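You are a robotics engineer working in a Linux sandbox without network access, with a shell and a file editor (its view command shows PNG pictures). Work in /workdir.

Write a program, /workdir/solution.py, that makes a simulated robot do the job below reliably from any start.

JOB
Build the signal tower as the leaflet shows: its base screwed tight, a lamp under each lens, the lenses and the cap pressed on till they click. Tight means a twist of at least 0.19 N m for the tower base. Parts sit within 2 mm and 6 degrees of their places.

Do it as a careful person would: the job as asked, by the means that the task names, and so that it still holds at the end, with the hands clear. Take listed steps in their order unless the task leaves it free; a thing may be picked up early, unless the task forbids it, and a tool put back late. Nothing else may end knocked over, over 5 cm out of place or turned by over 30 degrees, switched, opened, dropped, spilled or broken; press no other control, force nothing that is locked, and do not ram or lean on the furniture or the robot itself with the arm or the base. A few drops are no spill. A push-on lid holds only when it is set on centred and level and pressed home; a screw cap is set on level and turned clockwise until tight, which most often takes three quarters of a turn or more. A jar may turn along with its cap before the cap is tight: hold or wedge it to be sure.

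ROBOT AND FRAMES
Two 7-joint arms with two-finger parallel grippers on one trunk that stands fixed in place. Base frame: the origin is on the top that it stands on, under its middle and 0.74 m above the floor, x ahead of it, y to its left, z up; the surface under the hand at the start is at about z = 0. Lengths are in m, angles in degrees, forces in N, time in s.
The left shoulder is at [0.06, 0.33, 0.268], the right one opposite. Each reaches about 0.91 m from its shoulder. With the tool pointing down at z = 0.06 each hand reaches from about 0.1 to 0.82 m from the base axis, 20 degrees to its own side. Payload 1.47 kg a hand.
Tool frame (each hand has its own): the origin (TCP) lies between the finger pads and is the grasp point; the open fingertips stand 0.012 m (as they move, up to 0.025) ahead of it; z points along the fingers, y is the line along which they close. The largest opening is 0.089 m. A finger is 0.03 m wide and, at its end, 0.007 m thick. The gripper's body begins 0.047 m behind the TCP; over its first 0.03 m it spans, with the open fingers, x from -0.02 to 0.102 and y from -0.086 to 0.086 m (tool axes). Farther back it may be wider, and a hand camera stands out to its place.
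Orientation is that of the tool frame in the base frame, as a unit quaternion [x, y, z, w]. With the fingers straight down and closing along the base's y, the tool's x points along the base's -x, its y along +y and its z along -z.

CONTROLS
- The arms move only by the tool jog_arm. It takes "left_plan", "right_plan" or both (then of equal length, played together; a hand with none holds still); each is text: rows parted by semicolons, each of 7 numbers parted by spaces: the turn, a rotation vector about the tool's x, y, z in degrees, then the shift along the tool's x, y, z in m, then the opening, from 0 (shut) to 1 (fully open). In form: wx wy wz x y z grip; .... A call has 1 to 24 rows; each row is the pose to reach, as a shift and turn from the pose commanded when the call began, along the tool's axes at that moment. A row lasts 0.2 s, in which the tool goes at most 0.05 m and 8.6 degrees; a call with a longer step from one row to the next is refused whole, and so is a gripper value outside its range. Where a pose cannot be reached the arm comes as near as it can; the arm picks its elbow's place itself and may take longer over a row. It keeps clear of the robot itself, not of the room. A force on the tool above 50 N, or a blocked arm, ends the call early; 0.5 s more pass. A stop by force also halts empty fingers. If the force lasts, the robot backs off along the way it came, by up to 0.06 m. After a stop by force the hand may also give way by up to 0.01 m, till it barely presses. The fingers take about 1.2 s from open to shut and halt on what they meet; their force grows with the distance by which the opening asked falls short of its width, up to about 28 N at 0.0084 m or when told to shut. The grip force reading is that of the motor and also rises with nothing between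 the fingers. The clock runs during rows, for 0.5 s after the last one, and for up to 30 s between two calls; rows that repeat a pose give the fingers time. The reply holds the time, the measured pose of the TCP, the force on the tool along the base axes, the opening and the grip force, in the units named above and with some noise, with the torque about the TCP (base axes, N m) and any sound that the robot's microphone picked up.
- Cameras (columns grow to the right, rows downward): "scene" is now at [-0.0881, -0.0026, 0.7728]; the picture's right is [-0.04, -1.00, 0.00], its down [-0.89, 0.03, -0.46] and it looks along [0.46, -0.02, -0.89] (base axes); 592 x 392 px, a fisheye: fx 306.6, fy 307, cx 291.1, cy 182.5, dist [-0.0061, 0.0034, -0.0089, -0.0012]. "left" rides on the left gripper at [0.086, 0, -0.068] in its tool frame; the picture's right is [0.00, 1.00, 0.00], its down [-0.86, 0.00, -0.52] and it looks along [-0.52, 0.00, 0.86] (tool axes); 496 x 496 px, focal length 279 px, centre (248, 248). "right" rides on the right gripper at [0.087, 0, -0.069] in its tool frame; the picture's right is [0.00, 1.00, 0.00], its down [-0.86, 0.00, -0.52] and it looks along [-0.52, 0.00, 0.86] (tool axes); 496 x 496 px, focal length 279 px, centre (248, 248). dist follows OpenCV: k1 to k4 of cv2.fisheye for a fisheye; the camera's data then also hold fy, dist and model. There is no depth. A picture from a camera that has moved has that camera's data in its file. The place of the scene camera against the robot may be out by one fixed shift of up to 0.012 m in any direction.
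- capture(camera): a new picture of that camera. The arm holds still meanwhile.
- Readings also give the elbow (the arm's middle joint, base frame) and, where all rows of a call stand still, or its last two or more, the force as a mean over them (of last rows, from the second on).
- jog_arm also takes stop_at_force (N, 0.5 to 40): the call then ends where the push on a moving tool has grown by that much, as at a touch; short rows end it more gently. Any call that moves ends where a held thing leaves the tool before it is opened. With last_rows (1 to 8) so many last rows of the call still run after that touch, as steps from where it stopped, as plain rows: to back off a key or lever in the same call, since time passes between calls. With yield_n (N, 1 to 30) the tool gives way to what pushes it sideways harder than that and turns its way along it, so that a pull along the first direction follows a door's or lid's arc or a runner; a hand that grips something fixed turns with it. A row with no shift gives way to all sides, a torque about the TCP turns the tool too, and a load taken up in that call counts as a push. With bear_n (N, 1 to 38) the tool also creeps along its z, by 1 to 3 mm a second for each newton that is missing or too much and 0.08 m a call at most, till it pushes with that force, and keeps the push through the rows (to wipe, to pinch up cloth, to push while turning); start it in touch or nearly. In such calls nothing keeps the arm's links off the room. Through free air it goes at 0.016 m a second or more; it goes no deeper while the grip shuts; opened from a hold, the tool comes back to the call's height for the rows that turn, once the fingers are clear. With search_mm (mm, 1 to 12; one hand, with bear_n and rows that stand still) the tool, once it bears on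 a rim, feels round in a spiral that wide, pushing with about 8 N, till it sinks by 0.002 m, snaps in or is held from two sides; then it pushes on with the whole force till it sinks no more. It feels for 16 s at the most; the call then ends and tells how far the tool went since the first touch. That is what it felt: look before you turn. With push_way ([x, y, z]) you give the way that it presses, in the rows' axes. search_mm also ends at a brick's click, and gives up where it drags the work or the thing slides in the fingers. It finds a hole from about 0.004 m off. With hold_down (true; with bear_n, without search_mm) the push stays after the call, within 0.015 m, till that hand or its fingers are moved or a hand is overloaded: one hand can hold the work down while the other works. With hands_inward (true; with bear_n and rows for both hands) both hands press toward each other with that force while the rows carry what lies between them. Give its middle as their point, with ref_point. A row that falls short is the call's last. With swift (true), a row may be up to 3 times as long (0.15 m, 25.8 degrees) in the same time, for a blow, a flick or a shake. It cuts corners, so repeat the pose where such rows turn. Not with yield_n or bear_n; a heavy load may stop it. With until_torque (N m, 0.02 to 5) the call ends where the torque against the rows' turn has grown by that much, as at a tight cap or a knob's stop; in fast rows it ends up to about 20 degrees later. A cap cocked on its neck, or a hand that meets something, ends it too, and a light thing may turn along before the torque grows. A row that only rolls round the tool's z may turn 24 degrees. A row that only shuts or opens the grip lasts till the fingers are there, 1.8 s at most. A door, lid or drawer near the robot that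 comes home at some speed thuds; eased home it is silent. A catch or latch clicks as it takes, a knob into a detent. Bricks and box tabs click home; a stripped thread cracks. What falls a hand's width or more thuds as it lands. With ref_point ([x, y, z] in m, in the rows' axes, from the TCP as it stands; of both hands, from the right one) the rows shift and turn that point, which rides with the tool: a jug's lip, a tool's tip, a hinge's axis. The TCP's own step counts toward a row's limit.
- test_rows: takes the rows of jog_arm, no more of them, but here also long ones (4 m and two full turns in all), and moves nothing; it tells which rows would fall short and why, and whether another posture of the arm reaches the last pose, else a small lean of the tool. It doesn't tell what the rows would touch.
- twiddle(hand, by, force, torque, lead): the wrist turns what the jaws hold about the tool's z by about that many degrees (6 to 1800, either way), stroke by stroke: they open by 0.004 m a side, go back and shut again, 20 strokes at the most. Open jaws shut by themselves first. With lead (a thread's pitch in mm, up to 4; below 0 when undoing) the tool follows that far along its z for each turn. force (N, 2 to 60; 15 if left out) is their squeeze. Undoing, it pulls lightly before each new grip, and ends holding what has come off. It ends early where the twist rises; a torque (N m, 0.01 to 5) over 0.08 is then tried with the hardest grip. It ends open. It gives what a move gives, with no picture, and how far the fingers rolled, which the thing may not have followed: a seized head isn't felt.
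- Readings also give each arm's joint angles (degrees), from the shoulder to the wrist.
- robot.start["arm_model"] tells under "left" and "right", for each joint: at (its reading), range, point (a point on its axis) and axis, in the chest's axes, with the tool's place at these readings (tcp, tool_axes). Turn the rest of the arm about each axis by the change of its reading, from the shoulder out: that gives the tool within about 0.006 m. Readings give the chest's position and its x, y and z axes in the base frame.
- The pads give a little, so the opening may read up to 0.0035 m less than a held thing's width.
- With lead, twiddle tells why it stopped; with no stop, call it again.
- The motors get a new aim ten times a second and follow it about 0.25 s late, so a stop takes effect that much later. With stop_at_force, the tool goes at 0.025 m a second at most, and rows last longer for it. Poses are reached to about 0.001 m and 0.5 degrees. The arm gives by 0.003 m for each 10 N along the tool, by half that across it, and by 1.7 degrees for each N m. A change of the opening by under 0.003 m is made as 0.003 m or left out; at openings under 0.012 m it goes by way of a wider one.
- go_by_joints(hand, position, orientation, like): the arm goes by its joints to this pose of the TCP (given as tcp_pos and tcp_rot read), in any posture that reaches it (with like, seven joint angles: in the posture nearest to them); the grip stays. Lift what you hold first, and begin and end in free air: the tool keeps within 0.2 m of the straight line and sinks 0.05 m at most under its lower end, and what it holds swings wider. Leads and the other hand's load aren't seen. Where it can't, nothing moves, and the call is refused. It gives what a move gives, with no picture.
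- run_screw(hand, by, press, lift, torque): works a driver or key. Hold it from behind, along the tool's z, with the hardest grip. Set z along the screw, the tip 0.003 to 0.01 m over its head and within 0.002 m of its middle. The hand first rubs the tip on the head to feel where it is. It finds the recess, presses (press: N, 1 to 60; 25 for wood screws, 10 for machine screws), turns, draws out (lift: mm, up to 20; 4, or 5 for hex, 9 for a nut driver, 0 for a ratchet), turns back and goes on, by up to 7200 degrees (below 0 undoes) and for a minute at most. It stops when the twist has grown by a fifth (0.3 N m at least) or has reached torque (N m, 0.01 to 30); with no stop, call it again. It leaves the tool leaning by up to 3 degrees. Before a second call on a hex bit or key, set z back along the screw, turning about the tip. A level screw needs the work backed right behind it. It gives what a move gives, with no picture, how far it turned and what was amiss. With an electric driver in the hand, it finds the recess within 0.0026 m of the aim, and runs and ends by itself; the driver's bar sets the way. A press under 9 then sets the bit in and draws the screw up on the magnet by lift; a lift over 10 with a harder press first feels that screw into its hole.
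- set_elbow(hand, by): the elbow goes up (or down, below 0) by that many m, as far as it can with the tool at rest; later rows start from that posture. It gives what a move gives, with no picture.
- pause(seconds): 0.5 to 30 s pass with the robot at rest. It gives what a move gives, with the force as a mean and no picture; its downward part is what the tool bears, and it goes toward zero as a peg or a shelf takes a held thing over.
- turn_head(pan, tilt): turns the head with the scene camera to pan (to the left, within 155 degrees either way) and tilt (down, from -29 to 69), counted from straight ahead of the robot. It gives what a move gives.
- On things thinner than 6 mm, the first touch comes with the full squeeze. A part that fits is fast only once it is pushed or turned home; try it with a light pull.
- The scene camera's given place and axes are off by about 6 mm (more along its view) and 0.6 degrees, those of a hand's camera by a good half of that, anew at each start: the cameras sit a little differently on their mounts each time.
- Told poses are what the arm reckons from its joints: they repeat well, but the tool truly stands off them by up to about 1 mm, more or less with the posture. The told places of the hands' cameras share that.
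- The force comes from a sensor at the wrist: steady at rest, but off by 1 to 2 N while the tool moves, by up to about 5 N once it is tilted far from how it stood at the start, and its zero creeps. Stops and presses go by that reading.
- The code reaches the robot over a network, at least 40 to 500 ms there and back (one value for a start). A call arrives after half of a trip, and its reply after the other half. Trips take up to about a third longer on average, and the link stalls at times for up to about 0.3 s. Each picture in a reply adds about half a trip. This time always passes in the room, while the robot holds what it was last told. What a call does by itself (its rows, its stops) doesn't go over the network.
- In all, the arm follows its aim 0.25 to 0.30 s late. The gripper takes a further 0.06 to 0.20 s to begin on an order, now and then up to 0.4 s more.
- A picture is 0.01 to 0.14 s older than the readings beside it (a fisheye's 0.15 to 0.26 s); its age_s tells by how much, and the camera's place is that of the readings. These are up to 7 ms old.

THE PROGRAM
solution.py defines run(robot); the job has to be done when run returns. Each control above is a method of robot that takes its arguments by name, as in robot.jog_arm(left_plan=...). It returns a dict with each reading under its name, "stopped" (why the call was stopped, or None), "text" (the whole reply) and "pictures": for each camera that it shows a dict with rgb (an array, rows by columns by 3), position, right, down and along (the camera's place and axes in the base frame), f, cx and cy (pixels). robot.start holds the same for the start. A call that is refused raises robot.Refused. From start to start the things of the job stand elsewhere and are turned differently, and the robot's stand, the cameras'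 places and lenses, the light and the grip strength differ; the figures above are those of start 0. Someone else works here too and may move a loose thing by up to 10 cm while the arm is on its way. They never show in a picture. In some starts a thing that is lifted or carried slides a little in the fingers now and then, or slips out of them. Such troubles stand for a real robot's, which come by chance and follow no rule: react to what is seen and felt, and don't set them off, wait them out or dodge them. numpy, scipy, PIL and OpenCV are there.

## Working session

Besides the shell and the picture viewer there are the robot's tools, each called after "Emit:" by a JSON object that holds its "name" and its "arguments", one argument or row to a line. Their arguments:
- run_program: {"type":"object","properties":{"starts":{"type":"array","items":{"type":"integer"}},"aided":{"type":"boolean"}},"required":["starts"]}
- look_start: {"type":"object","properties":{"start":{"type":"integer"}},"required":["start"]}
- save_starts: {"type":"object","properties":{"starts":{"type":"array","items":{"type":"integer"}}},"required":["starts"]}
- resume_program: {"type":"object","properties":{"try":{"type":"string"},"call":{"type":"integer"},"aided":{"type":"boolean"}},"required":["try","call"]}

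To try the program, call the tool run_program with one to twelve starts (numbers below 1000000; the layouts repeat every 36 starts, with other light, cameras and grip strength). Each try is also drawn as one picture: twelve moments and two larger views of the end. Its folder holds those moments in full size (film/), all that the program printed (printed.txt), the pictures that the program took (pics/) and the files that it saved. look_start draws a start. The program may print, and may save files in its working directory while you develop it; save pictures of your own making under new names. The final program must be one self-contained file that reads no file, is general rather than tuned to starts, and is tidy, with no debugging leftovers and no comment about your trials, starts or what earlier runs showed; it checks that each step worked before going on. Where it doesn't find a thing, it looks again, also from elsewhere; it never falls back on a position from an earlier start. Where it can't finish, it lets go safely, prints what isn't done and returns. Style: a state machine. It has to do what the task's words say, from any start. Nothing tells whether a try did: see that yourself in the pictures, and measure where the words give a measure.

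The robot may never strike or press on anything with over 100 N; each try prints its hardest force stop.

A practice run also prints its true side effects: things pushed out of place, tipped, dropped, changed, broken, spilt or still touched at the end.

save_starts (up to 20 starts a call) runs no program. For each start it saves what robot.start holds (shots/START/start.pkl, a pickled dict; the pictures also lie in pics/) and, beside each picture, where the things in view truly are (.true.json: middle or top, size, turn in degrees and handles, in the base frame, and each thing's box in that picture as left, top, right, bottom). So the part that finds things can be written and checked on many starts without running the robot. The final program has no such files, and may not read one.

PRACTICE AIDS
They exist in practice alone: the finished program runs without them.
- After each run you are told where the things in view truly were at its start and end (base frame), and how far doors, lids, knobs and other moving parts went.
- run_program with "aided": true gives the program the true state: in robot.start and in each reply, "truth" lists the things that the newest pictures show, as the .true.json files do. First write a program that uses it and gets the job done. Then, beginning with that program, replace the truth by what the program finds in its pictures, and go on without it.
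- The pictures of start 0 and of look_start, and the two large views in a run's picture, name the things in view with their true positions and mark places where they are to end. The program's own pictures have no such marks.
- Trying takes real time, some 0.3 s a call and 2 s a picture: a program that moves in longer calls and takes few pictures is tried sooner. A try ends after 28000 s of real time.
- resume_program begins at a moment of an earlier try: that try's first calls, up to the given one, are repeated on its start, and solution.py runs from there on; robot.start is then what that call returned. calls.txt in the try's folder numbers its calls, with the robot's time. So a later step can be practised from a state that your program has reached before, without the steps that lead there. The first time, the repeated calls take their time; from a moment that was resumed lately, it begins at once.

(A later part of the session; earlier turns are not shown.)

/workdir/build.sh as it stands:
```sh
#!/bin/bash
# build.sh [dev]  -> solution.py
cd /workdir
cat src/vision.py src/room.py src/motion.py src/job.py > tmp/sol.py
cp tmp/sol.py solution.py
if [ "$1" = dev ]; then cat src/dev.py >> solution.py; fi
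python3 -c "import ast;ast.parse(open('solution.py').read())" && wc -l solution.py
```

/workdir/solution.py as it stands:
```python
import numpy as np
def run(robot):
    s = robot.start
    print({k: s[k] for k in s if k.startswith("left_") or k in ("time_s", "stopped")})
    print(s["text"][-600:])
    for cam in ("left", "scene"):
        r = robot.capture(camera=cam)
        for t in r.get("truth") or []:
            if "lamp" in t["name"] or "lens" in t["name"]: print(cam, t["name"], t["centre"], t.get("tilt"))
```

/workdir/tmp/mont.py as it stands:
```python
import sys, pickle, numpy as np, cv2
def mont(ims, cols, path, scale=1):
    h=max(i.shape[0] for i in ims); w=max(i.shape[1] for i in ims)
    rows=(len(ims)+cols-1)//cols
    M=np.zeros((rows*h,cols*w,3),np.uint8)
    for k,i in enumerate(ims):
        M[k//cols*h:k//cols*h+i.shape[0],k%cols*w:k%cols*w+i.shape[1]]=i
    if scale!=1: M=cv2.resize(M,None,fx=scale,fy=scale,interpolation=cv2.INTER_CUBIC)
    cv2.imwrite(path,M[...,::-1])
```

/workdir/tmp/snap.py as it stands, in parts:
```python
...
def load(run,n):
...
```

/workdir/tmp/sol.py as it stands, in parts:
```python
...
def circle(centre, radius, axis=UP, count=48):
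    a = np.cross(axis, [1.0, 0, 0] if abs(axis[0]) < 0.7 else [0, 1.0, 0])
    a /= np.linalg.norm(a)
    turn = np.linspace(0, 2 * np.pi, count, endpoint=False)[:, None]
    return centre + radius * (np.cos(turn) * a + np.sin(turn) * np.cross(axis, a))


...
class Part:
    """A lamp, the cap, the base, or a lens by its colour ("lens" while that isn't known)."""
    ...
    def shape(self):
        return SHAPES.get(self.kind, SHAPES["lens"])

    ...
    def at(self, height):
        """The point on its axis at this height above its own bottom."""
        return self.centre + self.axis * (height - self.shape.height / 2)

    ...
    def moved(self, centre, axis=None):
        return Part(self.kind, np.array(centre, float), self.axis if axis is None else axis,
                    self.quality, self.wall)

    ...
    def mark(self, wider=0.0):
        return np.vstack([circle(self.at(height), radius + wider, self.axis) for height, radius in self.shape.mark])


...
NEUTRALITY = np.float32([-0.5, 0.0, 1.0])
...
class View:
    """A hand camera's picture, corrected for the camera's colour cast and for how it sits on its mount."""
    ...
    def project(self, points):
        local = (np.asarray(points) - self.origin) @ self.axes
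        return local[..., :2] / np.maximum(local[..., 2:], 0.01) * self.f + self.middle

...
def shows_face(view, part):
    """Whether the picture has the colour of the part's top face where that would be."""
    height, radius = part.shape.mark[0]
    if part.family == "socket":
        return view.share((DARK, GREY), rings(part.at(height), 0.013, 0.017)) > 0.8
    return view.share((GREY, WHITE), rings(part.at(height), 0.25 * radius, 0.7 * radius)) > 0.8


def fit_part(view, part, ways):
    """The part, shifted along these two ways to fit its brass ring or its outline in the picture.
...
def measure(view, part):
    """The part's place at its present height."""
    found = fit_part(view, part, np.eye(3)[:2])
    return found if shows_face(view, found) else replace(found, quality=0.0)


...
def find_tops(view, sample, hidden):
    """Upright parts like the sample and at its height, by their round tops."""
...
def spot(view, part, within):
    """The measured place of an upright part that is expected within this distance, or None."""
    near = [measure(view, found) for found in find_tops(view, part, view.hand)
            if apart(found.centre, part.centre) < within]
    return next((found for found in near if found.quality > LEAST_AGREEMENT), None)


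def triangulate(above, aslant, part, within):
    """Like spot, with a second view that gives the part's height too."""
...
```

```bash
cd /workdir && ./build.sh && md5sum solution.py && sed -n 1,420p src/vision.py
```

```text
1829 solution.py
8095fa52ad193e380658e07d62f804d2  solution.py
"""Builds the signal tower: the base, four times a lamp and a lens, then the cap.

The class Job at the end is the state machine. It surveys the table with the hand cameras
and calibrates them on the foot's bolts. Then each part goes through

    CHOOSE > APPROACH > GRIP > CARRY > SEAT > SCREW or PRESS > INSPECT

and counts as built only once INSPECT has measured it in its place. SEARCH looks for a part
that is missing, SET_DOWN stands a fallen one up, CLEAR takes off what sits amiss, MEND presses
on a lens that has come loose, and RECOVER frees the hand after any trouble.

Lengths are in m, angles in degrees, forces in N; places are in the robot's base frame.
"""
from dataclasses import astuple, dataclass, field, replace
from enum import Enum, auto
from itertools import permutations, product

import cv2
import numpy as np
from scipy import ndimage
from scipy.optimize import least_squares
from scipy.spatial.transform import Rotation

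# ---------------------------------------------------------------------------- the kit

LEAFLET = ("base", "lamp", "green", "lamp", "blue", "lamp", "orange", "lamp", "red", "cap")

UP = np.array([0.0, 0.0, 1.0])
PLATE_HALF, PLATE_TOP, STUD_TOP = 0.070, 0.014, 0.034
BASE_SEAT, BASE_LOOSE, THREAD_PITCH = 0.020, 0.028, 0.0025
BOLT_CIRCLE, BOLT_RADIUS, BOLT_TOP = 0.0764, 0.0047, 0.016
RING_RADIUS, SPIGOT, SOCKET_DEPTH = 0.0091, 0.006, 0.010
TRAY_FLOOR, TRAY_RIM, TRAY_SIDES = 0.004, 0.013, (0.17, 0.25)

# What a pixel shows.
WOOD, YELLOW, DARK, GREY, WHITE, GREEN, BLUE, RED, ORANGE, UNSEEN = range(10)
LENS_COLOURS = {GREEN: "green", BLUE: "blue", RED: "red", ORANGE: "orange"}

# How well each sort of pixel (columns, as above) agrees with each surface of a part (rows).
NOTHING, BLACK, RIBBED, TINTED, PLAIN, LEDS, METAL, MIXED = range(8)
AGREEMENT = np.float32([
    [0, 0, 0, 0, 0, 0, 0, 0, 0, 0],
    [-1, -1, 1, 0.7, -0.3, -0.5, -0.5, -0.5, -0.5, 0],
    [-1, -1, 1, 0.7, 0, -0.5, -0.5, -0.5, -0.5, 0],
    [-0.6, -1, 0, 0.3, 0.3, 1, 1, 1, 1, 0],
    [-0.7, -2, -0.5, 0.7, 1, -1, -1, -1, -1, 0],
    [0, -0.1, -0.3, 0.4, 0.6, -1, -1, -1, -0.3, 0],
    [-0.1, -0.1, 0.3, 0.9, 0.6, -1, -1, -1, -0.3, 0],
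    [0.8, 0.8, 0.6, 0.6, 0.3, -0.5, -0.5, -0.5, 0.3, 0]])


@dataclass(frozen=True)
class Shape:
    """A round part; each section is (from, to, radius, side, lower face, upper face)."""
    height: float
    radius: float
    sections: tuple
    mark: tuple             # height and radius of the circles by which it is measured, the top one first
    grip_depth: float       # how far the fingertips reach down from its top


SHAPES = {
    "base": Shape(0.040, 0.025, ((0, 0.034, 0.025, RIBBED, BLACK, BLACK),
                                 (0.034, 0.040, 0.021, BLACK, BLACK, BLACK)),
                  ((0.0402, RING_RADIUS),), 0.026),
    "lens": Shape(0.044, 0.025, ((0, 0.033, 0.024, TINTED, TINTED, BLACK),
                                 (0.033, 0.038, 0.025, BLACK, BLACK, BLACK),
                                 (0.038, 0.044, 0.021, BLACK, BLACK, BLACK)),
                  ((0.0442, RING_RADIUS),), 0.030),
    "lamp": Shape(0.032, 0.009, ((0, 0.010, 0.0065, METAL, METAL, METAL),
                                 (0.010, 0.029, 0.009, LEDS, PLAIN, PLAIN),
                                 (0.029, 0.032, 0.0085, PLAIN, PLAIN, PLAIN)),
                  ((0.0303, 0.0089), (0.011, 0.0089)), 0.016),
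    "cap": Shape(0.020, 0.025, ((0, 0.020, 0.025, METAL, PLAIN, PLAIN),),
                 ((0.0180, 0.0238), (0.0, 0.025)), 0.013),
}


def heading(angle):
    """The level unit vector at this azimuth."""
    return np.array([np.cos(np.radians(angle)), np.sin(np.radians(angle)), 0.0])


def azimuth(vector):
    return float(np.degrees(np.arctan2(vector[1], vector[0])))


def wrap(angle):
    return (angle + 180.0) % 360.0 - 180.0


def apart(a, b):
    """The level distance between two places."""
    return float(np.hypot(a[0] - b[0], a[1] - b[1]))


def circle(centre, radius, axis=UP, count=48):
    a = np.cross(axis, [1.0, 0, 0] if abs(axis[0]) < 0.7 else [0, 1.0, 0])
    a /= np.linalg.norm(a)
    turn = np.linspace(0, 2 * np.pi, count, endpoint=False)[:, None]
    return centre + radius * (np.cos(turn) * a + np.sin(turn) * np.cross(axis, a))


def rings(centre, *radii):
    return np.vstack([circle(centre, radius, count=24) for radius in radii])


@dataclass(eq=False)
class Part:
    """A lamp, the cap, the base, or a lens by its colour ("lens" while that isn't known)."""
    kind: str
    centre: np.ndarray
    axis: np.ndarray = field(default_factory=UP.copy)       # from its bottom to its top
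    quality: float = 1.0
    wall: np.ndarray = field(default_factory=lambda: np.zeros(10))      # pixels seen of each sort

    @property
    def family(self):
        return self.kind if self.kind in ("lamp", "cap") else "socket"

    @property
    def shape(self):
        return SHAPES.get(self.kind, SHAPES["lens"])

    @property
    def upright(self):
        return self.axis[2] > 0.7

    @property
    def lying(self):
        return abs(self.axis[2]) <= 0.7

    @property
    def half_height(self):
        return self.shape.radius if self.lying else self.shape.height / 2

    @property
    def top(self):
        """Its highest point over its middle."""
        return self.centre + self.half_height * UP

    def at(self, height):
        """The point on its axis at this height above its own bottom."""
        return self.centre + self.axis * (height - self.shape.height / 2)

    def width(self, way):
        """How wide it is between fingers that close along this way."""
        return self.shape.height if abs(self.axis @ way) > 0.7 else 2 * self.shape.radius

    def moved(self, centre, axis=None):
        return Part(self.kind, np.array(centre, float), self.axis if axis is None else axis,
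                    self.quality, self.wall)

    def overlaps(self, other):
        return apart(self.centre, other.centre) < 0.7 * (self.shape.radius + other.shape.radius)

    def identify(self, wall):
        """Takes its kind from what was seen of its wall; its top stays where it is."""
        top = self.top
        self.wall, self.kind = wall, wall_kind(wall)
        self.centre = top - self.half_height * UP

    def outline(self):
        return np.vstack([circle(self.at(height), section[2], self.axis, 24)
                          for section in self.shape.sections for height in section[:2]])

    def mark(self, wider=0.0):
        return np.vstack([circle(self.at(height), radius + wider, self.axis) for height, radius in self.shape.mark])


@dataclass
class Foot:
    """The square plate with the threaded stud on which the tower stands."""
    centre: np.ndarray      # on the table, under the stud
    turn: float
    seen: dict = None       # the pixels of the bolts by which it was found

    def corners(self, radius, z):
        return np.array([self.centre + radius * heading(self.turn + 45 + 90 * k) + z * UP
                         for k in range(4)])

    def bolts(self):
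        return self.corners(BOLT_CIRCLE, BOLT_TOP)

    def plate(self, wider=0.0):
        return self.corners((PLATE_HALF + wider) * np.sqrt(2), PLATE_TOP)


# ---------------------------------------------------------------------------- pictures

PEDESTALS = {"left": np.array([0.06, 0.33, 0.0]), "right": np.array([0.06, -0.33, 0.0])}
PEDESTAL_RADIUS, TRUNK_RADIUS = 0.066, 0.062
FINGER_ROW, PALM_ROW, HELD_ROW = 268, 425, 235
STATIONS = 72               # at so many places an edge is traced
LEAST_AGREEMENT = 0.45

MOUNT_SPREAD = np.array([0.003, 0.003, 0.007, 0.006, 0.006, 0.006])     # shift in m, turn in radians
WOOD_TINT = np.float32([1.0, 0.79, 0.57])
GLARE = 252                 # from here on red is clipped, and wood looks paler than it is

# Mixes of red, green and blue in which an edge stands out.
BRIGHTNESS = np.float32([0.33, 0.33, 0.33])
NEUTRALITY = np.float32([-0.5, 0.0, 1.0])
BRASS = np.float32([0.7, 0.3, -0.4])


def wood_tint(rgb):
    """The ratio of red, green and blue on the table's wood, which tells the camera's colour cast."""
    pixels = rgb[:FINGER_ROW:2, ::2].reshape(-1, 3).astype(np.float32)
    pixels = pixels[(pixels[:, 0] > 50) & (pixels.max(axis=1) < GLARE)]
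    tints, tint = pixels / pixels[:, :1], WOOD_TINT
    for spread in (0.45, 0.2, 0.13, 0.13):
        wood = (np.abs(tints - tint) < spread).all(axis=1)
        if wood.sum() > 1000:
            tint = np.median(tints[wood], axis=0)
    return tint


def classify(image):
    """Sorts the pixels by colour, with the table's own brightness as the measure."""
    image = cv2.GaussianBlur(image, (0, 0), 0.6)
    r, g, b = image.transpose(2, 0, 1)
    top = image.max(axis=2)
    saturation = 1 - image.min(axis=2) / top
    warm = (saturation > 0.3) & (r >= g) & (g > 0.66 * r) & (g > b)
    light = top / (np.percentile(r[warm], 60) if warm.sum() > 2000 else 165.0)
    neutral = saturation < np.select([b > r, r > GLARE], [0.4, 0.18], 0.26)
    tests = [(light < 0.16, DARK),
             (g > 1.25 * np.maximum(r, b), GREEN),
             ((b > 1.5 * r) & (b > 1.25 * g), BLUE),
             ((g < 0.36 * r) & (b < 0.45 * r), RED),
             ((light < 0.3) | ((light < 0.45) & (saturation < 0.45)), DARK),
             ((g < 0.66 * r) & (b < 0.36 * r), ORANGE),
             (neutral & (light < 0.72), GREY),
             (neutral, WHITE),
             (b < 0.37 * r, YELLOW)]
    return np.select(*zip(*tests), WOOD).astype(np.uint8)


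class View:
    """A hand camera's picture, corrected for the camera's colour cast and for how it sits on its mount."""

    def __init__(self, picture, tint, mount, gap, holding=False):
        self.picture = picture
        self.rgb = (picture["rgb"].astype(np.float32) + 1) * np.float32(WOOD_TINT / tint)
        self.f = picture["f"]
        self.middle = np.array([picture["cx"], picture["cy"]]) - 0.5
        axes = np.column_stack([picture["right"], picture["down"], picture["along"]])
        self.told_axes = Rotation.from_matrix(axes).as_matrix()
        self.set_mount(mount)
        rows, columns = np.indices(self.rgb.shape[:2])
        aside = np.abs(columns - self.middle[0])
        self.hand = (rows > PALM_ROW) | ((rows > FINGER_ROW) & (aside > self.f * gap / 0.28 - 8))
        if holding:
            self.hand |= (rows > HELD_ROW) & (aside < self.f * gap / 0.2 + 10)
        self.sorts = classify(self.rgb)
        self.paleness = np.minimum(self.rgb[..., 2] / self.rgb[..., 0], 1.0)

    def set_mount(self, mount):
        self.origin = self.picture["position"] + self.told_axes @ mount[:3]
        self.axes = self.told_axes @ Rotation.from_rotvec(mount[3:]).as_matrix()

    def project(self, points):
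        local = (np.asarray(points) - self.origin) @ self.axes
        return local[..., :2] / np.maximum(local[..., 2:], 0.01) * self.f + self.middle

    def locate(self, pixels, z):
        """Where the rays through these pixels meet the level plane at z."""
        flat = (np.asarray(pixels, float) - self.middle) / self.f
        rays = np.concatenate([flat, np.ones_like(flat[..., :1])], axis=-1) @ self.axes.T
        return self.origin + rays * (z - self.origin[2]) / np.minimum(rays[..., 2:], -0.05)

    def scale(self, point):
        """Pixels per metre at this point."""
        return self.f / max((point - self.origin) @ self.axes[:, 2], 0.01)

    def shows(self, points):
        """For each point, whether it lies in the picture and clear of the hand."""
        u, v = np.round(self.project(points)).astype(int).T
        rows, columns = self.hand.shape
        inside = (u > 1) & (u < columns - 2) & (v > 1) & (v < rows - 2)
        return inside & ~self.hand[v.clip(0, rows - 1), u.clip(0, columns - 1)]

    def sample(self, image, points):
        u, v = np.moveaxis(self.project(points), -1, 0)
        return ndimage.map_coordinates(image, [v, u], order=0, mode="nearest")

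    def share(self, sorts, points):
        """The share of the shown points whose pixels are of these sorts."""
        points = points[self.shows(points)]
        return np.isin(self.sample(self.sorts, points), sorts).mean() if len(points) else 0.0

    def cover(self, points, grow=0):
        """The pixels within the hull of these points."""
        mask = np.zeros(self.hand.shape, np.uint8)
        points = points[(points - self.origin) @ self.axes[:, 2] > 0.015]
        if len(points):
            fill_hull(mask, self.project(points), 1)
        return (cv2.dilate(mask, disc(grow)) if grow else mask) > 0


def on_table(places):
    """Whether these places lie where the hands work."""
    return (np.abs(places[..., 0] - 0.29) < 0.31) & (np.abs(places[..., 1]) < 0.66)


def disc(radius):
    size = 2 * int(round(radius)) + 1
    return cv2.getStructuringElement(cv2.MORPH_ELLIPSE, (size, size))


def fill_hull(image, pixels, value):
    hull = cv2.convexHull(np.round(np.clip(pixels, -5000, 5000) * 16).astype(np.int32))
    cv2.fillConvexPoly(image, hull, int(value), shift=4)


def column(centre, radius, top):
    """Points that span an upright cylinder on the table."""
    foot = np.array([centre[0], centre[1], 0.0])
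    return np.vstack([circle(foot + z * UP, radius) for z in np.linspace(0, top, 6)])


# ---------------------------------------------------------------------------- fine measures

def trace(view, points, colour, reach, ridge=False):
    """Finds the edge (or thin line) of a convex figure near where its points project.

    Returns the edge's pixels and its outward normals.
    """
    hull = cv2.convexHull(view.project(points).astype(np.float32))[:, 0].astype(float)
    hull = np.vstack([hull, hull[:1]])
    along = np.r_[0, np.cumsum(np.linalg.norm(np.diff(hull, axis=0), axis=1))]
    stations = np.linspace(0, along[-1], STATIONS, endpoint=False)
    guess = np.column_stack([np.interp(stations, along, hull[:, k]) for k in range(2)])
    tangents = np.roll(guess, -1, axis=0) - np.roll(guess, 1, axis=0)
    normals = tangents[:, ::-1] * [1, -1] / (np.linalg.norm(tangents, axis=1)[:, None] + 1e-9)
    normals *= np.sign(np.sum(normals * (guess - guess.mean(axis=0))))

    step, pad = 0.2, 20
    offsets = np.arange(-int(reach / step) - pad, int(reach / step) + pad + 1) * step
    u, v = np.moveaxis(guess[:, None] + normals[:, None] * offsets[:, None], -1, 0)
    profiles = ndimage.map_coordinates(view.rgb @ colour, [v, u], order=1, cval=np.nan)
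    width = max(0.8, along[-1] / 100) if ridge else 0.8
    response = -ndimage.gaussian_filter1d(profiles, width / step, axis=1, order=2 if ridge else 1)
    response = np.nan_to_num(response[:, pad:-pad], nan=0.0)
    best = response.argmax(axis=1)
    strength = response.max(axis=1)
    good = (best > 0) & (best < response.shape[1] - 1) & (strength > 0.3 * np.median(strength))
    return (guess + normals * offsets[best + pad][:, None])[good], normals[good]


def misfit(view, points, edge):
    """How far each traced pixel lies outside the figure that these points span."""
    pixels, normals = edge
    return np.sum(pixels * normals, axis=1) - (normals @ view.project(points).T).max(axis=1)


def fit_figure(view, figure, start, colour, ridge=False):
    """Fits figure(parameters) to its edge; returns them and the share of the edge that agrees."""
    values = np.array(start, float)
    for reach in (5.0, 3.0, 2.0):
        edge = trace(view, figure(values), colour, reach, ridge)
        if len(edge[0]) < 15:
            return values, 0.0
        values = least_squares(lambda trial: misfit(view, figure(trial), edge), values, loss="cauchy",
                               f_scale=reach / 5, x_scale=0.001, max_nfev=20).x
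    points = figure(values)
    return values, np.sum(np.abs(misfit(view, points, edge)) < 0.5 + 0.0003 * view.scale(points[0])) / STATIONS


def shows_face(view, part):
    """Whether the picture has the colour of the part's top face where that would be."""
    height, radius = part.shape.mark[0]
    if part.family == "socket":
        return view.share((DARK, GREY), rings(part.at(height), 0.013, 0.017)) > 0.8
    return view.share((GREY, WHITE), rings(part.at(height), 0.25 * radius, 0.7 * radius)) > 0.8


def fit_part(view, part, ways):
    """The part, shifted along these two ways to fit its brass ring or its outline in the picture.

    Its quality is the share of that edge which agrees.
    """
    def placed(v):
        return part.moved(part.centre + v[:2] @ ways)

    socket = part.family == "socket"
    values, agreement = fit_figure(view, lambda v: placed(v).mark(v[2]), np.zeros(3),
                                   BRASS if socket else NEUTRALITY, ridge=socket)
    return replace(placed(values), quality=agreement if abs(values[2]) < 0.0015 else 0.0)


def measure(view, part):
    """The part's place at its present height."""
    found = fit_part(view, part, np.eye(3)[:2])
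    return found if shows_face(view, found) else replace(found, quality=0.0)


def best_of(parts):
    return max(parts, key=lambda part: part.quality)


def find_slide(view, part):
    """How far an upright part has slid down in the fingers; none if the picture doesn't tell."""
    found = best_of(fit_part(view, part.moved(part.centre - slide * UP), np.array([UP, view.axes[:, 0]]))
                    for slide in np.arange(-0.002, 0.0141, 0.002))
    return part.centre[2] - found.centre[2] if found.quality > LEAST_AGREEMENT else 0.0


def find_bolts(view):
    """The places of the small bright discs on a dark ground."""
    grey = cv2.GaussianBlur(view.rgb @ BRIGHTNESS, (0, 0), 0.8)
    size = BOLT_RADIUS * view.f / (view.origin[2] - BOLT_TOP)
    ground = cv2.morphologyEx(grey, cv2.MORPH_OPEN, disc(1.7 * size + 1))
    spots = (grey > 1.4 * ground + 6) & np.isin(view.sorts, (DARK, GREY, WHITE, WOOD)) & ~view.hand
    _, _, boxes, middles = cv2.connectedComponentsWithStats(spots.astype(np.uint8))
    bolts = []
    for box, middle in zip(boxes[1:], middles[1:]):
        place = view.locate(middle, BOLT_TOP)
        expected = cv2.contourArea(view.project(circle(place, BOLT_RADIUS)).astype(np.float32))
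```

```bash
cd /workdir && sed -n 420,730p src/vision.py; cat tmp/replay.py; cat runs/058_start121/pics/343_left.json
```

```text
        expected = cv2.contourArea(view.project(circle(place, BOLT_RADIUS)).astype(np.float32))
        if (0.4 * expected < box[4] < 2.2 * expected + 20 and on_table(place)
                and view.shows(rings(place, 1.3 * BOLT_RADIUS)).all()
                and view.share((DARK, GREY), rings(place, 2.1 * BOLT_RADIUS)) > 0.7):
            values, agreement = fit_figure(view, lambda v: circle(np.r_[v[:2], BOLT_TOP], v[2]),
                                           np.r_[place[:2], BOLT_RADIUS], BRIGHTNESS)
            if agreement > 0.6:
                bolts.append(np.r_[values[:2], BOLT_TOP])
    return bolts


def find_foot(view):
    """The foot, by the bolts in the corners of its dark plate; None if it isn't seen."""
    bolts = find_bolts(view)
    best, best_score = None, 0.0
    for a, b in permutations(bolts, 2):
        side = apart(a, b)
        if abs(side / (BOLT_CIRCLE * np.sqrt(2)) - 1) > 0.09:
            continue
        turn = azimuth(b - a)
        foot = Foot((a + b) / 2 * [1, 1, 0] + side / 2 * heading(turn + 90), turn)
        foot.seen = {number: view.project(bolt) for bolt in bolts
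                     for number, corner in enumerate(foot.corners(side / np.sqrt(2), BOLT_TOP))
                     if apart(bolt, corner) < 0.005}
        darkness = view.share((DARK, GREY), rings(foot.centre + PLATE_TOP * UP, 0.045, 0.062))
        printed = view.share((WHITE,), rings(foot.centre, 1.5 * PLATE_HALF)) > 0.5
        score = len(foot.seen) + darkness
        if darkness > (0.5 if len(foot.seen) > 2 else 0.7) and score > best_score and not printed:
            best, best_score = foot, score
    if not best:
        return None

    def errors(v):
        corners = view.project(Foot(np.r_[v[:2], 0], v[2]).bolts())
        return np.concatenate([corners[number] - pixel for number, pixel in best.seen.items()])

    v = least_squares(errors, np.r_[best.centre[:2], best.turn], x_scale=[0.001, 0.001, 1]).x
    return Foot(np.r_[v[:2], 0], v[2], best.seen)


def calibrate(views):
    """How the camera sits on its mount, from several views of the foot's bolts.

    Returns the correction and the foot, or None if the views don't agree.
    """
    feet = [find_foot(view) for view in views]
    if sum(foot is not None for foot in feet) < 3:
        return None
    first = next(foot for foot in feet if foot)
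    sightings = []
    for view, foot in zip(views, feet):
        if foot:
            quarters = round((foot.turn - first.turn) / 90)
            sightings += [(view, (number + quarters) % 4, pixel) for number, pixel in foot.seen.items()]

    def errors(v):
        for view in views:
            view.set_mount(v[:6])
        bolts = Foot(np.r_[v[6:8], 0], v[8]).bolts()
        misses = [view.project(bolts[number]) - pixel for view, number, pixel in sightings]
        return np.r_[np.concatenate(misses), 0.3 * v[:6] / MOUNT_SPREAD]

    fit = least_squares(errors, np.r_[np.zeros(6), first.centre[:2], first.turn], loss="soft_l1",
                        f_scale=0.5, x_scale=np.r_[MOUNT_SPREAD, 0.003, 0.003, 1])
    if np.sqrt(np.mean(fit.fun[:-6] ** 2)) > 0.9:
        return None
    return fit.x[:6], Foot(np.r_[fit.x[6:8], 0], fit.x[8])


# ---------------------------------------------------------------------------- finding parts

def draw(view, part, margin=0):
    """The part's surfaces as this view would show them, and the drawing's top left pixel."""
    height = (view.origin - part.at(0)) @ part.axis
    rims = [(view.project(circle(part.at(s[0]), s[2], part.axis, 24)),
             view.project(circle(part.at(s[1]), s[2], part.axis, 24)), s) for s in part.shape.sections]
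    pixels = np.vstack([np.vstack(rim[:2]) for rim in rims])
    corner = np.floor(pixels.min(axis=0)).astype(int) - margin
    size = np.minimum(np.ceil(pixels.max(axis=0)).astype(int) + margin + 1 - corner, 300)
    image = np.zeros(size[::-1], np.uint8)
    for low, high, section in sorted(rims, key=lambda rim: -abs(sum(rim[2][:2]) / 2 - height)):
        fill_hull(image, np.vstack([low, high]) - corner, section[3])
        if height > section[1]:
            fill_hull(image, high - corner, section[5])
        elif height < section[0]:
            fill_hull(image, low - corner, section[4])
    if part.family == "socket" and height > part.shape.height:
        ring = circle(part.at(part.shape.height), RING_RADIUS + 0.001, part.axis, 24)
        fill_hull(image, view.project(ring) - corner, MIXED)
    return image, corner


def window(image, corner, size, blank):
    """A cut from the image, filled up with blank where it runs over the border."""
    return cv2.warpAffine(image, np.float32([[1, 0, -corner[0]], [0, 1, -corner[1]]]),
                          (int(size[0]), int(size[1])), flags=cv2.INTER_NEAREST, borderValue=blank)


def match(view, sorts, part, reach):
    """Slides the part's drawing over the picture; returns the part where it agrees best.

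    Its quality is the agreeing area, with that of its own end face as 1.
    """
    drawing, corner = draw(view, part)
    patch = window(sorts, corner - reach, np.array(drawing.shape[::-1]) + 2 * reach, UNSEEN)
    scores = sum(cv2.matchTemplate(AGREEMENT[surface][patch], np.float32(drawing == surface),
                                   cv2.TM_CCORR) for surface in np.unique(drawing) if surface)
    _, score, _, shift = cv2.minMaxLoc(scores)
    found = part.moved(view.locate(view.project(part.centre) + shift - reach, part.centre[2]))
    size = part.shape.radius * view.scale(view.locate(view.project(found.centre), part.shape.radius))
    found.quality = score / (np.pi * size ** 2)
    return found


def find_circles(view, image, z, edges, hidden, least):
    """The middles of level circles at this height, best first, each with a score up to 1.

    Each edge is a radius, negative where the image is darker inside it than outside.
    """
    step = 0.001
    reach = int(1.3 * max(view.origin[2] - z, 0.05) / step)
    corner = np.r_[view.origin[:2] - reach * step, z]
    span = np.float32([[0, 0], [1, 0], [1, 1], [0, 1]]) * 20 + reach
    warp = cv2.getPerspectiveTransform(
        span, view.project(corner + np.c_[span, np.zeros(4)] * step).astype(np.float32))
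    flags = cv2.INTER_LINEAR | cv2.WARP_INVERSE_MAP
    level = cv2.GaussianBlur(cv2.warpPerspective(image, warp, (2 * reach,) * 2, flags=flags), (0, 0), 0.8)
    shown = cv2.warpPerspective(np.uint8(~hidden), warp, (2 * reach,) * 2, flags=flags)
    slopes = np.gradient(level)
    weight = cv2.erode(shown, disc(2)) / np.sqrt(slopes[0] ** 2 + slopes[1] ** 2 + 0.03 ** 2)

    half = int(np.abs(edges).max() / step) + 3
    offsets = np.mgrid[-half:half + 1, -half:half + 1]
    distance = np.hypot(*offsets) + 1e-6
    rims = [np.exp(-((distance - abs(edge) / step) / 0.8) ** 2) for edge in edges]
    inward = -sum(np.sign(edge) * rim / rim.sum() for edge, rim in zip(edges, rims)) / len(edges)
    scores = sum(cv2.filter2D(slope * weight, -1, np.float32(inward * offset / distance))
                 for slope, offset in zip(slopes, offsets))
    peaks = np.argwhere((scores > least) & (scores == cv2.dilate(scores, np.ones((15, 15)))))
    return sorted(((scores[row, col], corner + np.array([col, row, 0]) * step) for row, col in peaks),
                  key=lambda found: -found[0])


def find_tops(view, sample, hidden):
    """Upright parts like the sample and at its height, by their round tops."""
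    red, _, blue = np.log(view.rgb + 20).transpose(2, 0, 1)
    height, radius = sample.shape.mark[0]
    if sample.family == "socket":
        image, edges = red, (0.0016 - radius, 0.0016 + radius)
    else:
        image, edges = blue - 0.7 * red, (radius,)
    least = {"socket": 0.45, "cap": 0.55, "lamp": 0.76}[sample.family]
    parts = [Part(sample.kind, sample.centre + top - sample.at(height), quality=score)
             for score, top in find_circles(view, image, sample.at(height)[2], edges, hidden, least)]
    return [part for part in parts if shows_face(view, part)
            and view.share((WHITE,), rings(part.at(height), part.shape.radius + 0.006)) < 0.4]


def on_its_head(view, part):
    """Whether the cap shows its inside, or a lamp its plug; either has a dark ring."""
    if part.family == "socket":
        return False
    radii, darkest = ((0.018,), 0.92) if part.kind == "cap" else ((0.006, 0.0065, 0.007, 0.0075), 0.68)
    grey = view.rgb @ BRIGHTNESS
    middle = view.sample(grey, rings(part.top, 0.2 * part.shape.radius, 0.4 * part.shape.radius))
    ring = np.min([view.sample(grey, rings(part.top, radius)) for radius in radii], axis=0)
    return np.median(ring) < darkest * np.median(middle)


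def find_upright(view, hidden):
    """The parts that stand on the table or on a tray and show a round top."""
    parts = []
    for kind in ("lens", "cap", "lamp"):
        for part in find_tops(view, Part(kind, (TRAY_FLOOR + SHAPES[kind].height) / 2 * UP), hidden):
            if all(apart(part.centre, other.centre) > other.shape.radius + 0.005 for other in parts):
                parts.append(replace(part, axis=-UP) if on_its_head(view, part) else part)
    return parts


def spot(view, part, within):
    """The measured place of an upright part that is expected within this distance, or None."""
    near = [measure(view, found) for found in find_tops(view, part, view.hand)
            if apart(found.centre, part.centre) < within]
    return next((found for found in near if found.quality > LEAST_AGREEMENT), None)


def triangulate(above, aslant, part, within):
    """Like spot, with a second view that gives the part's height too."""
    first = spot(above, part, within)
    if not first:
        return None
    height = part.shape.mark[0][0]
    top = first.at(height)
    ray = (top - above.origin) / (top - above.origin)[2]
    second = best_of(measure(aslant, first.moved(first.centre + rise * ray))
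                     for rise in np.arange(-0.010, 0.0141, 0.002))
    pixels = np.r_[above.project(top), aslant.project(second.at(height))]
    fit = least_squares(lambda point: np.r_[above.project(point), aslant.project(point)] - pixels, top, x_scale=0.001)
    if second.quality < LEAST_AGREEMENT or np.abs(fit.fun).max() > 4:
        return None
    return replace(second, centre=first.centre - top + fit.x)


def fit_fallen(view, sorts, kind, pixel):
    """The fallen part of this kind that best explains the picture round a pixel."""
    def attempt(axis):
        part = Part(kind, np.zeros(3), axis)
        part.centre = view.locate(pixel, TRAY_FLOOR / 2 + part.half_height)
        return match(view, sorts, part, int(0.015 * view.scale(part.centre)) + 2)

    part = best_of(attempt(heading(angle)) for angle in range(0, 360, 20))
    part = best_of(match(view, sorts, part.moved(part.centre, heading(azimuth(part.axis) + turn)), 3)
                   for turn in range(-16, 17, 4))
    return best_of([part, attempt(-UP)])


def stands_out(view, sorts, part):
    """Whether the part is seen whole and is no sheen, with mostly table or tray round it."""
    if not view.shows(part.outline()).all():
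        return False
    size, body = view.scale(part.centre), view.cover(part.outline())
    halo = view.cover(part.outline(), 0.012 * size) & ~view.cover(part.outline(), 0.004 * size)
    around = halo & (sorts != UNSEEN)
    if around.sum() <= 0.5 * halo.sum() or np.isin(sorts[around], (WOOD, YELLOW)).mean() < 0.8:
        return False
    ground = np.where(np.isin(view.sorts, (DARK, GREY)), 0, view.paleness)[around]
    return part.family == "socket" or view.paleness[body].mean() > np.median(ground) + 0.06


def find_fallen(view, sorts):
    """The parts that lie on their sides or stand on their heads."""
    parts = []
    searches = (("lens", tuple(LENS_COLOURS), 0.014), ("base", (DARK,), 0.016),
                ("cap", (GREY, WHITE), 0.012), ("lamp", (GREY, WHITE), 0.007))
    for kind, own, radius in searches:
        size = radius * view.f / view.origin[2]
        share = cv2.GaussianBlur(np.float32(np.isin(sorts, own)), (0, 0), 0.6 * size)
        share *= cv2.blur(np.float32(np.isin(sorts, own)), (int(8 * size),) * 2) < 0.35
        for _ in range(4):
            _, peak, _, pixel = cv2.minMaxLoc(share)
            if peak < 0.35:
                break
            cv2.circle(share, pixel, int(3 * size), 0, -1)
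            part = fit_fallen(view, sorts, kind, pixel)
            if part.quality > (0.4 if kind == "lamp" else 0.25) and stands_out(view, sorts, part):
                parts.append(part)
                sorts[view.cover(part.outline(), 3)] = UNSEEN
    return parts


def blurred_white(view):
    """The pixels where white is blurred with the yellow of a tray, which would pass for wood."""
    ground = cv2.medianBlur(np.uint8(200 * view.paleness), 2 * int(0.03 * view.f / view.origin[2]) + 1) / 200
    return (view.sorts == WOOD) & (view.paleness > 0.47 + ground / 2) & (view.rgb[..., 0] < GLARE)


def find_parts(view, fixtures, foot):
    """All loose parts that the view shows; fixtures are the outlines of known other things."""
    rows, columns = np.indices(view.hand.shape)
    places = view.locate(np.dstack([columns, rows]), 0.02)
    hidden = view.hand | ~on_table(places)
    hidden |= np.linalg.norm(places - view.origin, axis=2) > 1.5 * view.origin[2]
    for outline in fixtures:
        hidden |= view.cover(outline, 2)
    parts = find_upright(view, hidden)

    sorts = np.where(blurred_white(view), WHITE, view.sorts).astype(np.uint8)
    if foot:
        plate, grey = view.cover(foot.plate(), 3) & np.isin(sorts, (DARK, GREY)), view.rgb @ BRIGHTNESS
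        if plate.any():
            sorts[plate & (grey < 1.6 * np.median(grey[plate]))] = WOOD
        for bolt in foot.bolts():
            hidden |= view.cover(circle(bolt, BOLT_RADIUS + 0.003), 1)
    for part in parts:
        hidden |= view.cover(part.outline(), 0.004 * view.scale(part.centre))
    sorts[hidden] = UNSEEN
    parts += find_fallen(view, sorts)

    for part in parts:
        if part.family == "socket":
            part.identify(see_wall(view, part, [other for other in parts if other is not part]))
    return parts


def see_wall(view, part, others=(), held=False):
    """The area in square millimetres that the view shows of each sort on the part's wall."""
    sorts = np.where(view.hand & (not held), UNSEEN, view.sorts).astype(np.uint8)
    for other in others:
        if np.linalg.norm(other.centre - view.origin) < np.linalg.norm(part.centre - view.origin):
            sorts[view.cover(other.outline(), 2)] = UNSEEN
    drawing, corner = draw(view, part)
    size = 0.001 * view.scale(part.centre)
    wall = cv2.erode(np.uint8(np.isin(drawing, (RIBBED, TINTED))), disc(1.5 * size), borderValue=0) > 0
    counts = np.bincount(window(sorts, corner, drawing.shape[::-1], UNSEEN)[wall], minlength=10)
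    return counts / size ** 2


def wall_kind(wall):
    """Tells the base and the lenses apart by what is seen of their wall; "lens" if too little."""
    sort = max(LENS_COLOURS, key=lambda s: wall[s] * (2 if s == RED else 1))
    seen = wall[:UNSEEN].sum()
    if wall[sort] > max(25, 0.25 * seen):
        return LENS_COLOURS[sort]
    return "base" if seen > 120 else "lens"
"""replay.py DEGRADE RUN... : perception states re-run on recorded pictures"""
import sys,pickle,glob,os,time; sys.path.insert(0,'/workdir/tmp')
import sol, snap, cv2, numpy as np
from sol import *
np.set_printoptions(suppress=True,precision=1,linewidth=220)
KN={'plug-in lamp':'lamp','tower cap':'cap','tower base':'base','green lens':'green','blue lens':'blue','red lens':'red','orange lens':'orange','weighted tower foot':'foot'}
rng=np.random.default_rng(0)
def degrade(rgb,spec):
    im=rgb.astype(np.float32)
    for s in spec.split('+'):
        k,*v=s.split(':'); v=[float(x) for x in v]
        if k=='gain': im=im*np.float32(v)
        if k=='blur': im=cv2.GaussianBlur(im,(0,0),v[0])
        if k=='noise': im=im+rng.normal(0,v[0],im.shape[:2])[...,None]+rng.normal(0,v[0]*.4,im.shape)
        if k=='gamma': im=255*(np.clip(im,0,255)/255)**v[0]
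        if k=='sat': g=im.mean(2,keepdims=True); im=g+(im-g)*v[0]
    return np.clip(np.round(im),0,255).astype(np.uint8)
class Out(Exception): pass
def replay(run,spec):
    views=sorted(glob.glob(f'/workdir/runs/{run}/v*.pkl')); snaps=sorted(glob.glob(f'/workdir/runs/{run}/s*.bin'))
    tints={'left':[],'right':[]}; notes=[]; stats={}
    for i,f in enumerate(snaps[:-1]):
        n=int(os.path.basename(f)[1:5]); state=os.path.basename(f)[6:-4]; n2=int(os.path.basename(snaps[i+1])[1:5]); nxt0=os.path.basename(snaps[i+1])[6:-4]
        if state not in ('SURVEY','CALIBRATE','APPROACH','CARRY','INSPECT'): continue
        import zlib
        d=pickle.loads(zlib.decompress(open(f,'rb').read())); r=snap.R(); r.start=d['readings']; job=Job(r)
        vars(job).update({k: snap.dec(v) for k, v in d["job"].items()}); vars(job.room).update({k: snap.dec(v) for k, v in d["room"].items()})
        for h, e in zip(job.hands, d["hands"]): vars(h).update({k: snap.dec(v) for k, v in e.items()})
        job.hand=job.hands[d['hand']]
        if d["part_index"] is not None: job.plan.part = job.room.parts[d["part_index"]]
        for plan in [job.plan]*bool(job.plan) + job.failed_plans: plan.hand = job.hands[plan.hand == "right"]
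        queue=[v for v in views if n<int(v[-8:-4])<=n2]; truth={}
        for h in job.hands:
            h.tints=tints[h.side]
            h.travel=lambda *a:None
            def call(control,h=h,**k):
                if not queue: raise Out()
                e=pickle.load(open(queue.pop(0),'rb')); p=dict(e['pic']); p['rgb']=degrade(cv2.imdecode(p['rgb'],1),spec)
                h.readings.update({e['side']+'_finger_gap':e['gap'],e['side']+'_tcp_pos':e['pos'],e['side']+'_tcp_rot':e['rot']})
                for t in e['truth'] or []:
                    if t['name'] in KN:
                        c=np.array(t['centre']); key=[k for k in truth if np.linalg.norm(truth[k][1]-c)<0.004 and truth[k][0]==KN[t['name']]]
                        truth[key[0] if key else len(truth)]=(KN[t['name']],c)
                return {'pictures':{h.side:p}}
            h.call=call
        if state=='APPROACH':
            plan=job.plan; pg=job.plan_grasp
            job.plan_grasp=lambda part: replace(plan,part=part,set_down_lean=None if part.upright else -60)
        job.best_pose=lambda poses,*a: poses[0]
        tower=len(job.room.tower); LAST.clear()
        try: nxt=job.step(State[state]).name
        except Out: nxt='OUT'
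        except Trouble as e: nxt='TROUBLE '+str(e)
        T=list(truth.values())
        def err(p): return min([np.linalg.norm(c-p.centre) for k,c in T if k==p.kind] or [9])
        if state=='SURVEY':
            for k,c in T:
                if k!='foot' and not any(apart(c,p.centre)<0.015 and p.kind in (k,'lens') for p in job.room.parts): notes.append(f'survey miss {k}{c*1000}')
            if job.room.leaflet is None: notes.append('no leaflet')
            if (job.room.fixed_heights==CLUTTER_HEIGHT).sum()>12000: notes.append(f'clutter {(job.room.fixed_heights==CLUTTER_HEIGHT).sum()}')
            stats['tray']=[(job.room.trays>0).sum()*CELL**2*1000]
        if state in('SURVEY','APPROACH'):
            old=[snap.dec(p) for p in d['room']['parts']]
            for p in job.room.parts:
                if not any(apart(c,p.centre)<0.015 and (k==p.kind or p.kind=='lens') for k,c in T) and not any(apart(o.centre,p.centre)<0.015 and o.kind==p.kind for o in old): notes.append(f'{state[:3]}#{n} phantom {p.kind}{p.centre*1000}{"U" if p.upright else "L"}')
        if state=='APPROACH' and nxt=='GRIP':
            stats.setdefault('part',[]).append(err(job.plan.part)*1000)
            if job.plan.part.upright and job.plan.set_down_lean is not None and not any(s.endswith('SET_DOWN.bin') for s in snaps[i:i+3]): notes.append(f'#{n} propped')
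        if state=='CARRY' and nxt=='SEAT': stats.setdefault('axis',[]).append(min([apart(c,job.room.foot.centre) for k,c in T if k=='foot'] or [0])*1000)
        if state=='INSPECT' and LAST and LAST[-1]: stats.setdefault('top',[]).append(err(LAST[-1])*1000); stats.setdefault('q',[]).append(-LAST[-1].quality)
        same=nxt==nxt0 or (nxt=='CHOOSE' and nxt0 in('APPROACH','FINISH','SEARCH','MEND'))
        if not same or queue or (state=='INSPECT' and nxt=='CHOOSE' and len(job.room.tower)!=tower+1): notes.append(f'{state}#{n} {job.wanted if len(job.room.tower)<10 else ""} ->{nxt} (was {nxt0}) left {len(queue)}')
        if state=='CALIBRATE' and nxt0=='RECOVER': break
    print(run[4:],' '.join(f'{k} {max(v):.2f}' for k,v in stats.items()),'|','; '.join(notes),flush=True)
LAST=[]; _t=sol.triangulate
def tri(*a): LAST.append(_t(*a)); return LAST[-1]
sol.triangulate=tri
if __name__=='__main__':
    for run in sys.argv[2:]: replay(run,sys.argv[1])
{"position": [0.2572, 0.1549, 0.1275], "right": [-0.8644, -0.5029, 0.0006], "down": [-0.3784, 0.6512, 0.6578], "along": [-0.3312, 0.5684, -0.7531], "f": 279.3, "cx": 248.0, "cy": 248.0, "age_s": 0.042}
```

```bash
cd /workdir && export OMP_NUM_THREADS=1 && cat tmp/lv.py; cat > tmp/t30.py <<'EOF'
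import sys,pickle,glob,json; sys.path.insert(0,'/workdir/tmp')
import sol, cv2, numpy as np
from sol import *
np.set_printoptions(suppress=True,precision=2,linewidth=220)
e=pickle.load(open('/workdir/runs/059_start121/v0284.pkl','rb'))
mount,tint=e['mount'],np.median(e['tints'],axis=0)
def V(n):
    p=json.load(open(f'/workdir/runs/058_start121/pics/{n}_left.json')); p['rgb']=cv2.imread(f'/workdir/runs/058_start121/pics/{n}_left.png')[...,::-1].copy()
    for k in ('position','right','down','along'): p[k]=np.array(p[k])
    return View(p,tint,mount,0.034)
true=Part('lamp',np.array([0.209,0.239,0.020]))
tiles=[]
for a,b in ((337,339),(341,343),(258,260)):
    A,B=V(a),V(b)
    if a==258: true=Part('lamp',np.array([0.254,0.291,0.020]))
    first=spot(A,true,0.012); print(a,'first',first and (first.centre*1000,first.quality))
    height=true.shape.mark[0][0]; top=first.at(height); ray=(top-A.origin)/(top-A.origin)[2]
    for rise in np.arange(-0.010,0.0141,0.002):
        m=fit_part(B,first.moved(first.centre+rise*ray),np.eye(3)[:2]); print('   ',round(rise*1000),m.centre*1000,round(m.quality,2),shows_face(B,m), B.project(m.at(height)))
    f=triangulate(A,B,true,0.012); print('  tri',f and ((f.centre-true.centre)*1000,f.quality))
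    for W in (A,B):
        c=W.project(true.centre).astype(int); im=np.uint8(np.clip(W.rgb,0,255))[c[1]-40:c[1]+40,c[0]-40:c[0]+40]
        im=cv2.resize(im,None,fx=6,fy=6,interpolation=cv2.INTER_CUBIC)
        n=(W.rgb@NEUTRALITY)[c[1]-40:c[1]+40,c[0]-40:c[0]+40]; n=cv2.resize(np.uint8(np.clip((n+80)*1.4,0,255)),None,fx=6,fy=6,interpolation=cv2.INTER_CUBIC); n=np.dstack([n]*3)
        for P,col in ((true,(0,255,0)),(f,(255,0,0))):
            if P:
                for q in W.project(P.mark()): cv2.circle(im,tuple(np.round((q-c+40+0.5)*6-0.5).astype(int)),1,col,-1)
        tiles.append(np.vstack([im,n]))
cv2.imwrite('/workdir/tmp/a.png',cv2.resize(np.hstack(tiles[:4])[...,::-1],None,fx=0.85,fy=0.85))
EOF
python3 tmp/t30.py
```

```text
import sys,pickle,glob; sys.path.insert(0,'/workdir/tmp')
from sol import *
from mont import mont
np.set_printoptions(suppress=True,precision=2,linewidth=220)
TINTS={}
def run_tint(fn,d,p):
    if 'tints' in d: return np.median(d['tints']+[wood_tint(p['rgb'])],axis=0)
    key=(fn.rsplit('/',1)[0],d['side'])
    if key not in TINTS:
        ds=[pickle.load(open(f,'rb')) for f in sorted(glob.glob(key[0]+'/v*.pkl'))[:16]]
        TINTS[key]=np.median([wood_tint(cv2.imdecode(e['pic']['rgb'],1)) for e in ds+[d] if e['side']==d['side']],axis=0)
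    return TINTS[key]
def lv(fn,mount=None):
    d=pickle.load(open(fn,'rb')); p=dict(d['pic']); p['rgb']=cv2.imdecode(p['rgb'],1)
    v=View(p,run_tint(fn,d,p),d['mount'] if mount is None else mount,d['gap'],d['load'] is not None); v.d=d; v.fn=fn; return v
def rv(run,n,mount=None): return lv(min(glob.glob(f'/workdir/runs/{run}/v*.pkl'),key=lambda f:abs(int(f[-8:-4])-n-.1)),mount)
def show(vs,cols=4,scale=1):
    ims=[]
    for v in vs:
        im=v if isinstance(v,np.ndarray) else cv2.putText(np.array(v.picture['rgb']),v.fn.split('runs/')[1][:-4]+' '+v.d['state'],(5,15),0,0.5,(0,255,255),1)
        ims.append(im)
    mont(ims,min(cols,len(ims)),'/workdir/tmp/a.png',scale)
if __name__=='__main__':
    show([rv(sys.argv[1],int(n)) for n in sys.argv[2:]])
337 first NoneTraceback (most recent call last):
  File "/workdir/tmp/t30.py", line 17, in <module>
    height=true.shape.mark[0][0]; top=first.at(height); ray=(top-A.origin)/(top-A.origin)[2]
                                      ^^^^^^^^
AttributeError: 'NoneType' object has no attribute 'at'
```

```bash
cd /workdir && export OMP_NUM_THREADS=1 && python3 - <<'EOF'
import re
s=open('tmp/t30.py').read()
s=s.replace("    height=true.shape.mark[0][0]; top","    print([(p.centre*1000,p.quality,measure(A,p).centre*1000,measure(A,p).quality) for p in find_tops(A,true,A.hand)])\n    first=first or true\n    height=true.shape.mark[0][0]; top")
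open('tmp/t30.py','w').write(s)
EOF
python3 tmp/t30.py
```

```text
337 first None
[(array([207.12, 240.24,  20.  ]), np.float32(0.9841389), array([206.29, 241.5 ,  20.  ]), 0.0)]
    -10 [205.67 239.32  10.  ] 0.49 False [252.95 263.93]
    -8 [201.87 241.41  12.  ] 0.56 True [253.01 272.13]
    -6 [200.6  242.17  14.  ] 0.6 True [252.93 276.66]
    -4 [204.32 241.47  16.  ] 0.81 True [250.71 274.84]
    -2 [206.08 240.49  18.  ] 0.81 True [250.7  275.02]
    0 [207.8  239.52  20.  ] 0.81 True [250.68 275.24]
    2 [209.51 238.48  22.  ] 0.82 True [250.83 275.43]
    4 [211.19 237.44  24.  ] 0.79 True [251.   275.68]
    6 [212.86 236.35  26.  ] 0.78 True [251.27 275.92]
    8 [214.58 235.29  28.  ] 0.76 True [251.44 276.12]
    10 [211.44 237.52  30.  ] 0.42 False [250.58 284.72]
    12 [213.1  236.58  32.  ] 0.4 False [250.59 285.27]
    14 [210.18 238.19  34.  ] 0.33 False [250.64 293.23]
  tri None
341 first (array([207.2 , 241.38,  20.  ]), np.float64(0.5138888888888888))
[(array([207.89, 240.59,  20.  ]), np.float32(0.9811539), array([207.2 , 241.38,  20.  ]), np.float64(0.5138888888888888))]
    -10 [204.64 247.38  10.  ] 0.43 True [246.31 271.1 ]
    -8 [203.43 246.34  12.  ] 0.79 True [249.12 273.37]
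    -6 [204.45 244.64  14.  ] 0.78 True [249.1  273.52]
    -4 [205.43 242.95  16.  ] 0.78 True [249.12 273.72]
    -2 [206.42 241.26  18.  ] 0.76 True [249.12 273.93]
    0 [207.42 239.56  20.  ] 0.76 True [249.11 274.12]
    2 [208.43 237.85  22.  ] 0.76 True [249.1 274.3]
    4 [208.51 240.52  24.  ] 0.46 False [246.26 280.33]
    6 [207.56 239.44  26.  ] 0.47 False [249.01 282.74]
    8 [208.5  237.81  28.  ] 0.49 False [249.03 283.26]
    10 [206.84 240.7   30.  ] 0.39 False [248.96 290.93]
    12 [207.84 239.01  32.  ] 0.39 False [248.94 291.51]
    14 [208.82 237.33  34.  ] 0.38 False [248.95 292.13]
  tri (array([-2.69,  2.85, -2.94]), np.float64(0.7916666666666666))
258 first (array([253.25, 291.77,  20.  ]), np.float64(0.7222222222222222))
[(array([252.72, 291.58,  20.  ]), np.float32(0.98176605), array([253.25, 291.77,  20.  ]), np.float64(0.7222222222222222)), (array([208.72, 239.58,  20.  ]), np.float32(0.9756801), array([208.24, 239.94,  20.  ]), np.float64(0.7638888888888888))]
    -10 [246.56 294.98  10.  ] 0.53 True [246.46 270.61]
    -8 [244.82 295.13  12.  ] 0.54 True [247.25 275.32]
    -6 [247.64 293.25  14.  ] 0.82 True [248.7  273.87]
    -4 [249.48 292.61  16.  ] 0.83 True [248.66 274.1 ]
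    -2 [251.38 291.95  18.  ] 0.83 True [248.61 274.24]
    0 [253.21 291.29  20.  ] 0.83 True [248.6  274.48]
    2 [255.09 290.66  22.  ] 0.85 True [248.51 274.69]
    4 [257.01 290.11  24.  ] 0.83 True [248.22 274.88]
    6 [253.58 291.17  26.  ] 0.44 False [248.54 282.81]
    8 [255.33 290.55  28.  ] 0.43 False [248.51 283.35]
    10 [257.12 289.88  30.  ] 0.44 False [248.56 283.86]
    12 [253.91 291.09  32.  ] 0.38 False [248.44 291.79]
    14 [255.75 290.42  34.  ] 0.4 False [248.44 292.41]
  tri (array([-0.84,  0.56, -0.01]), np.float64(0.8472222222222222))
```

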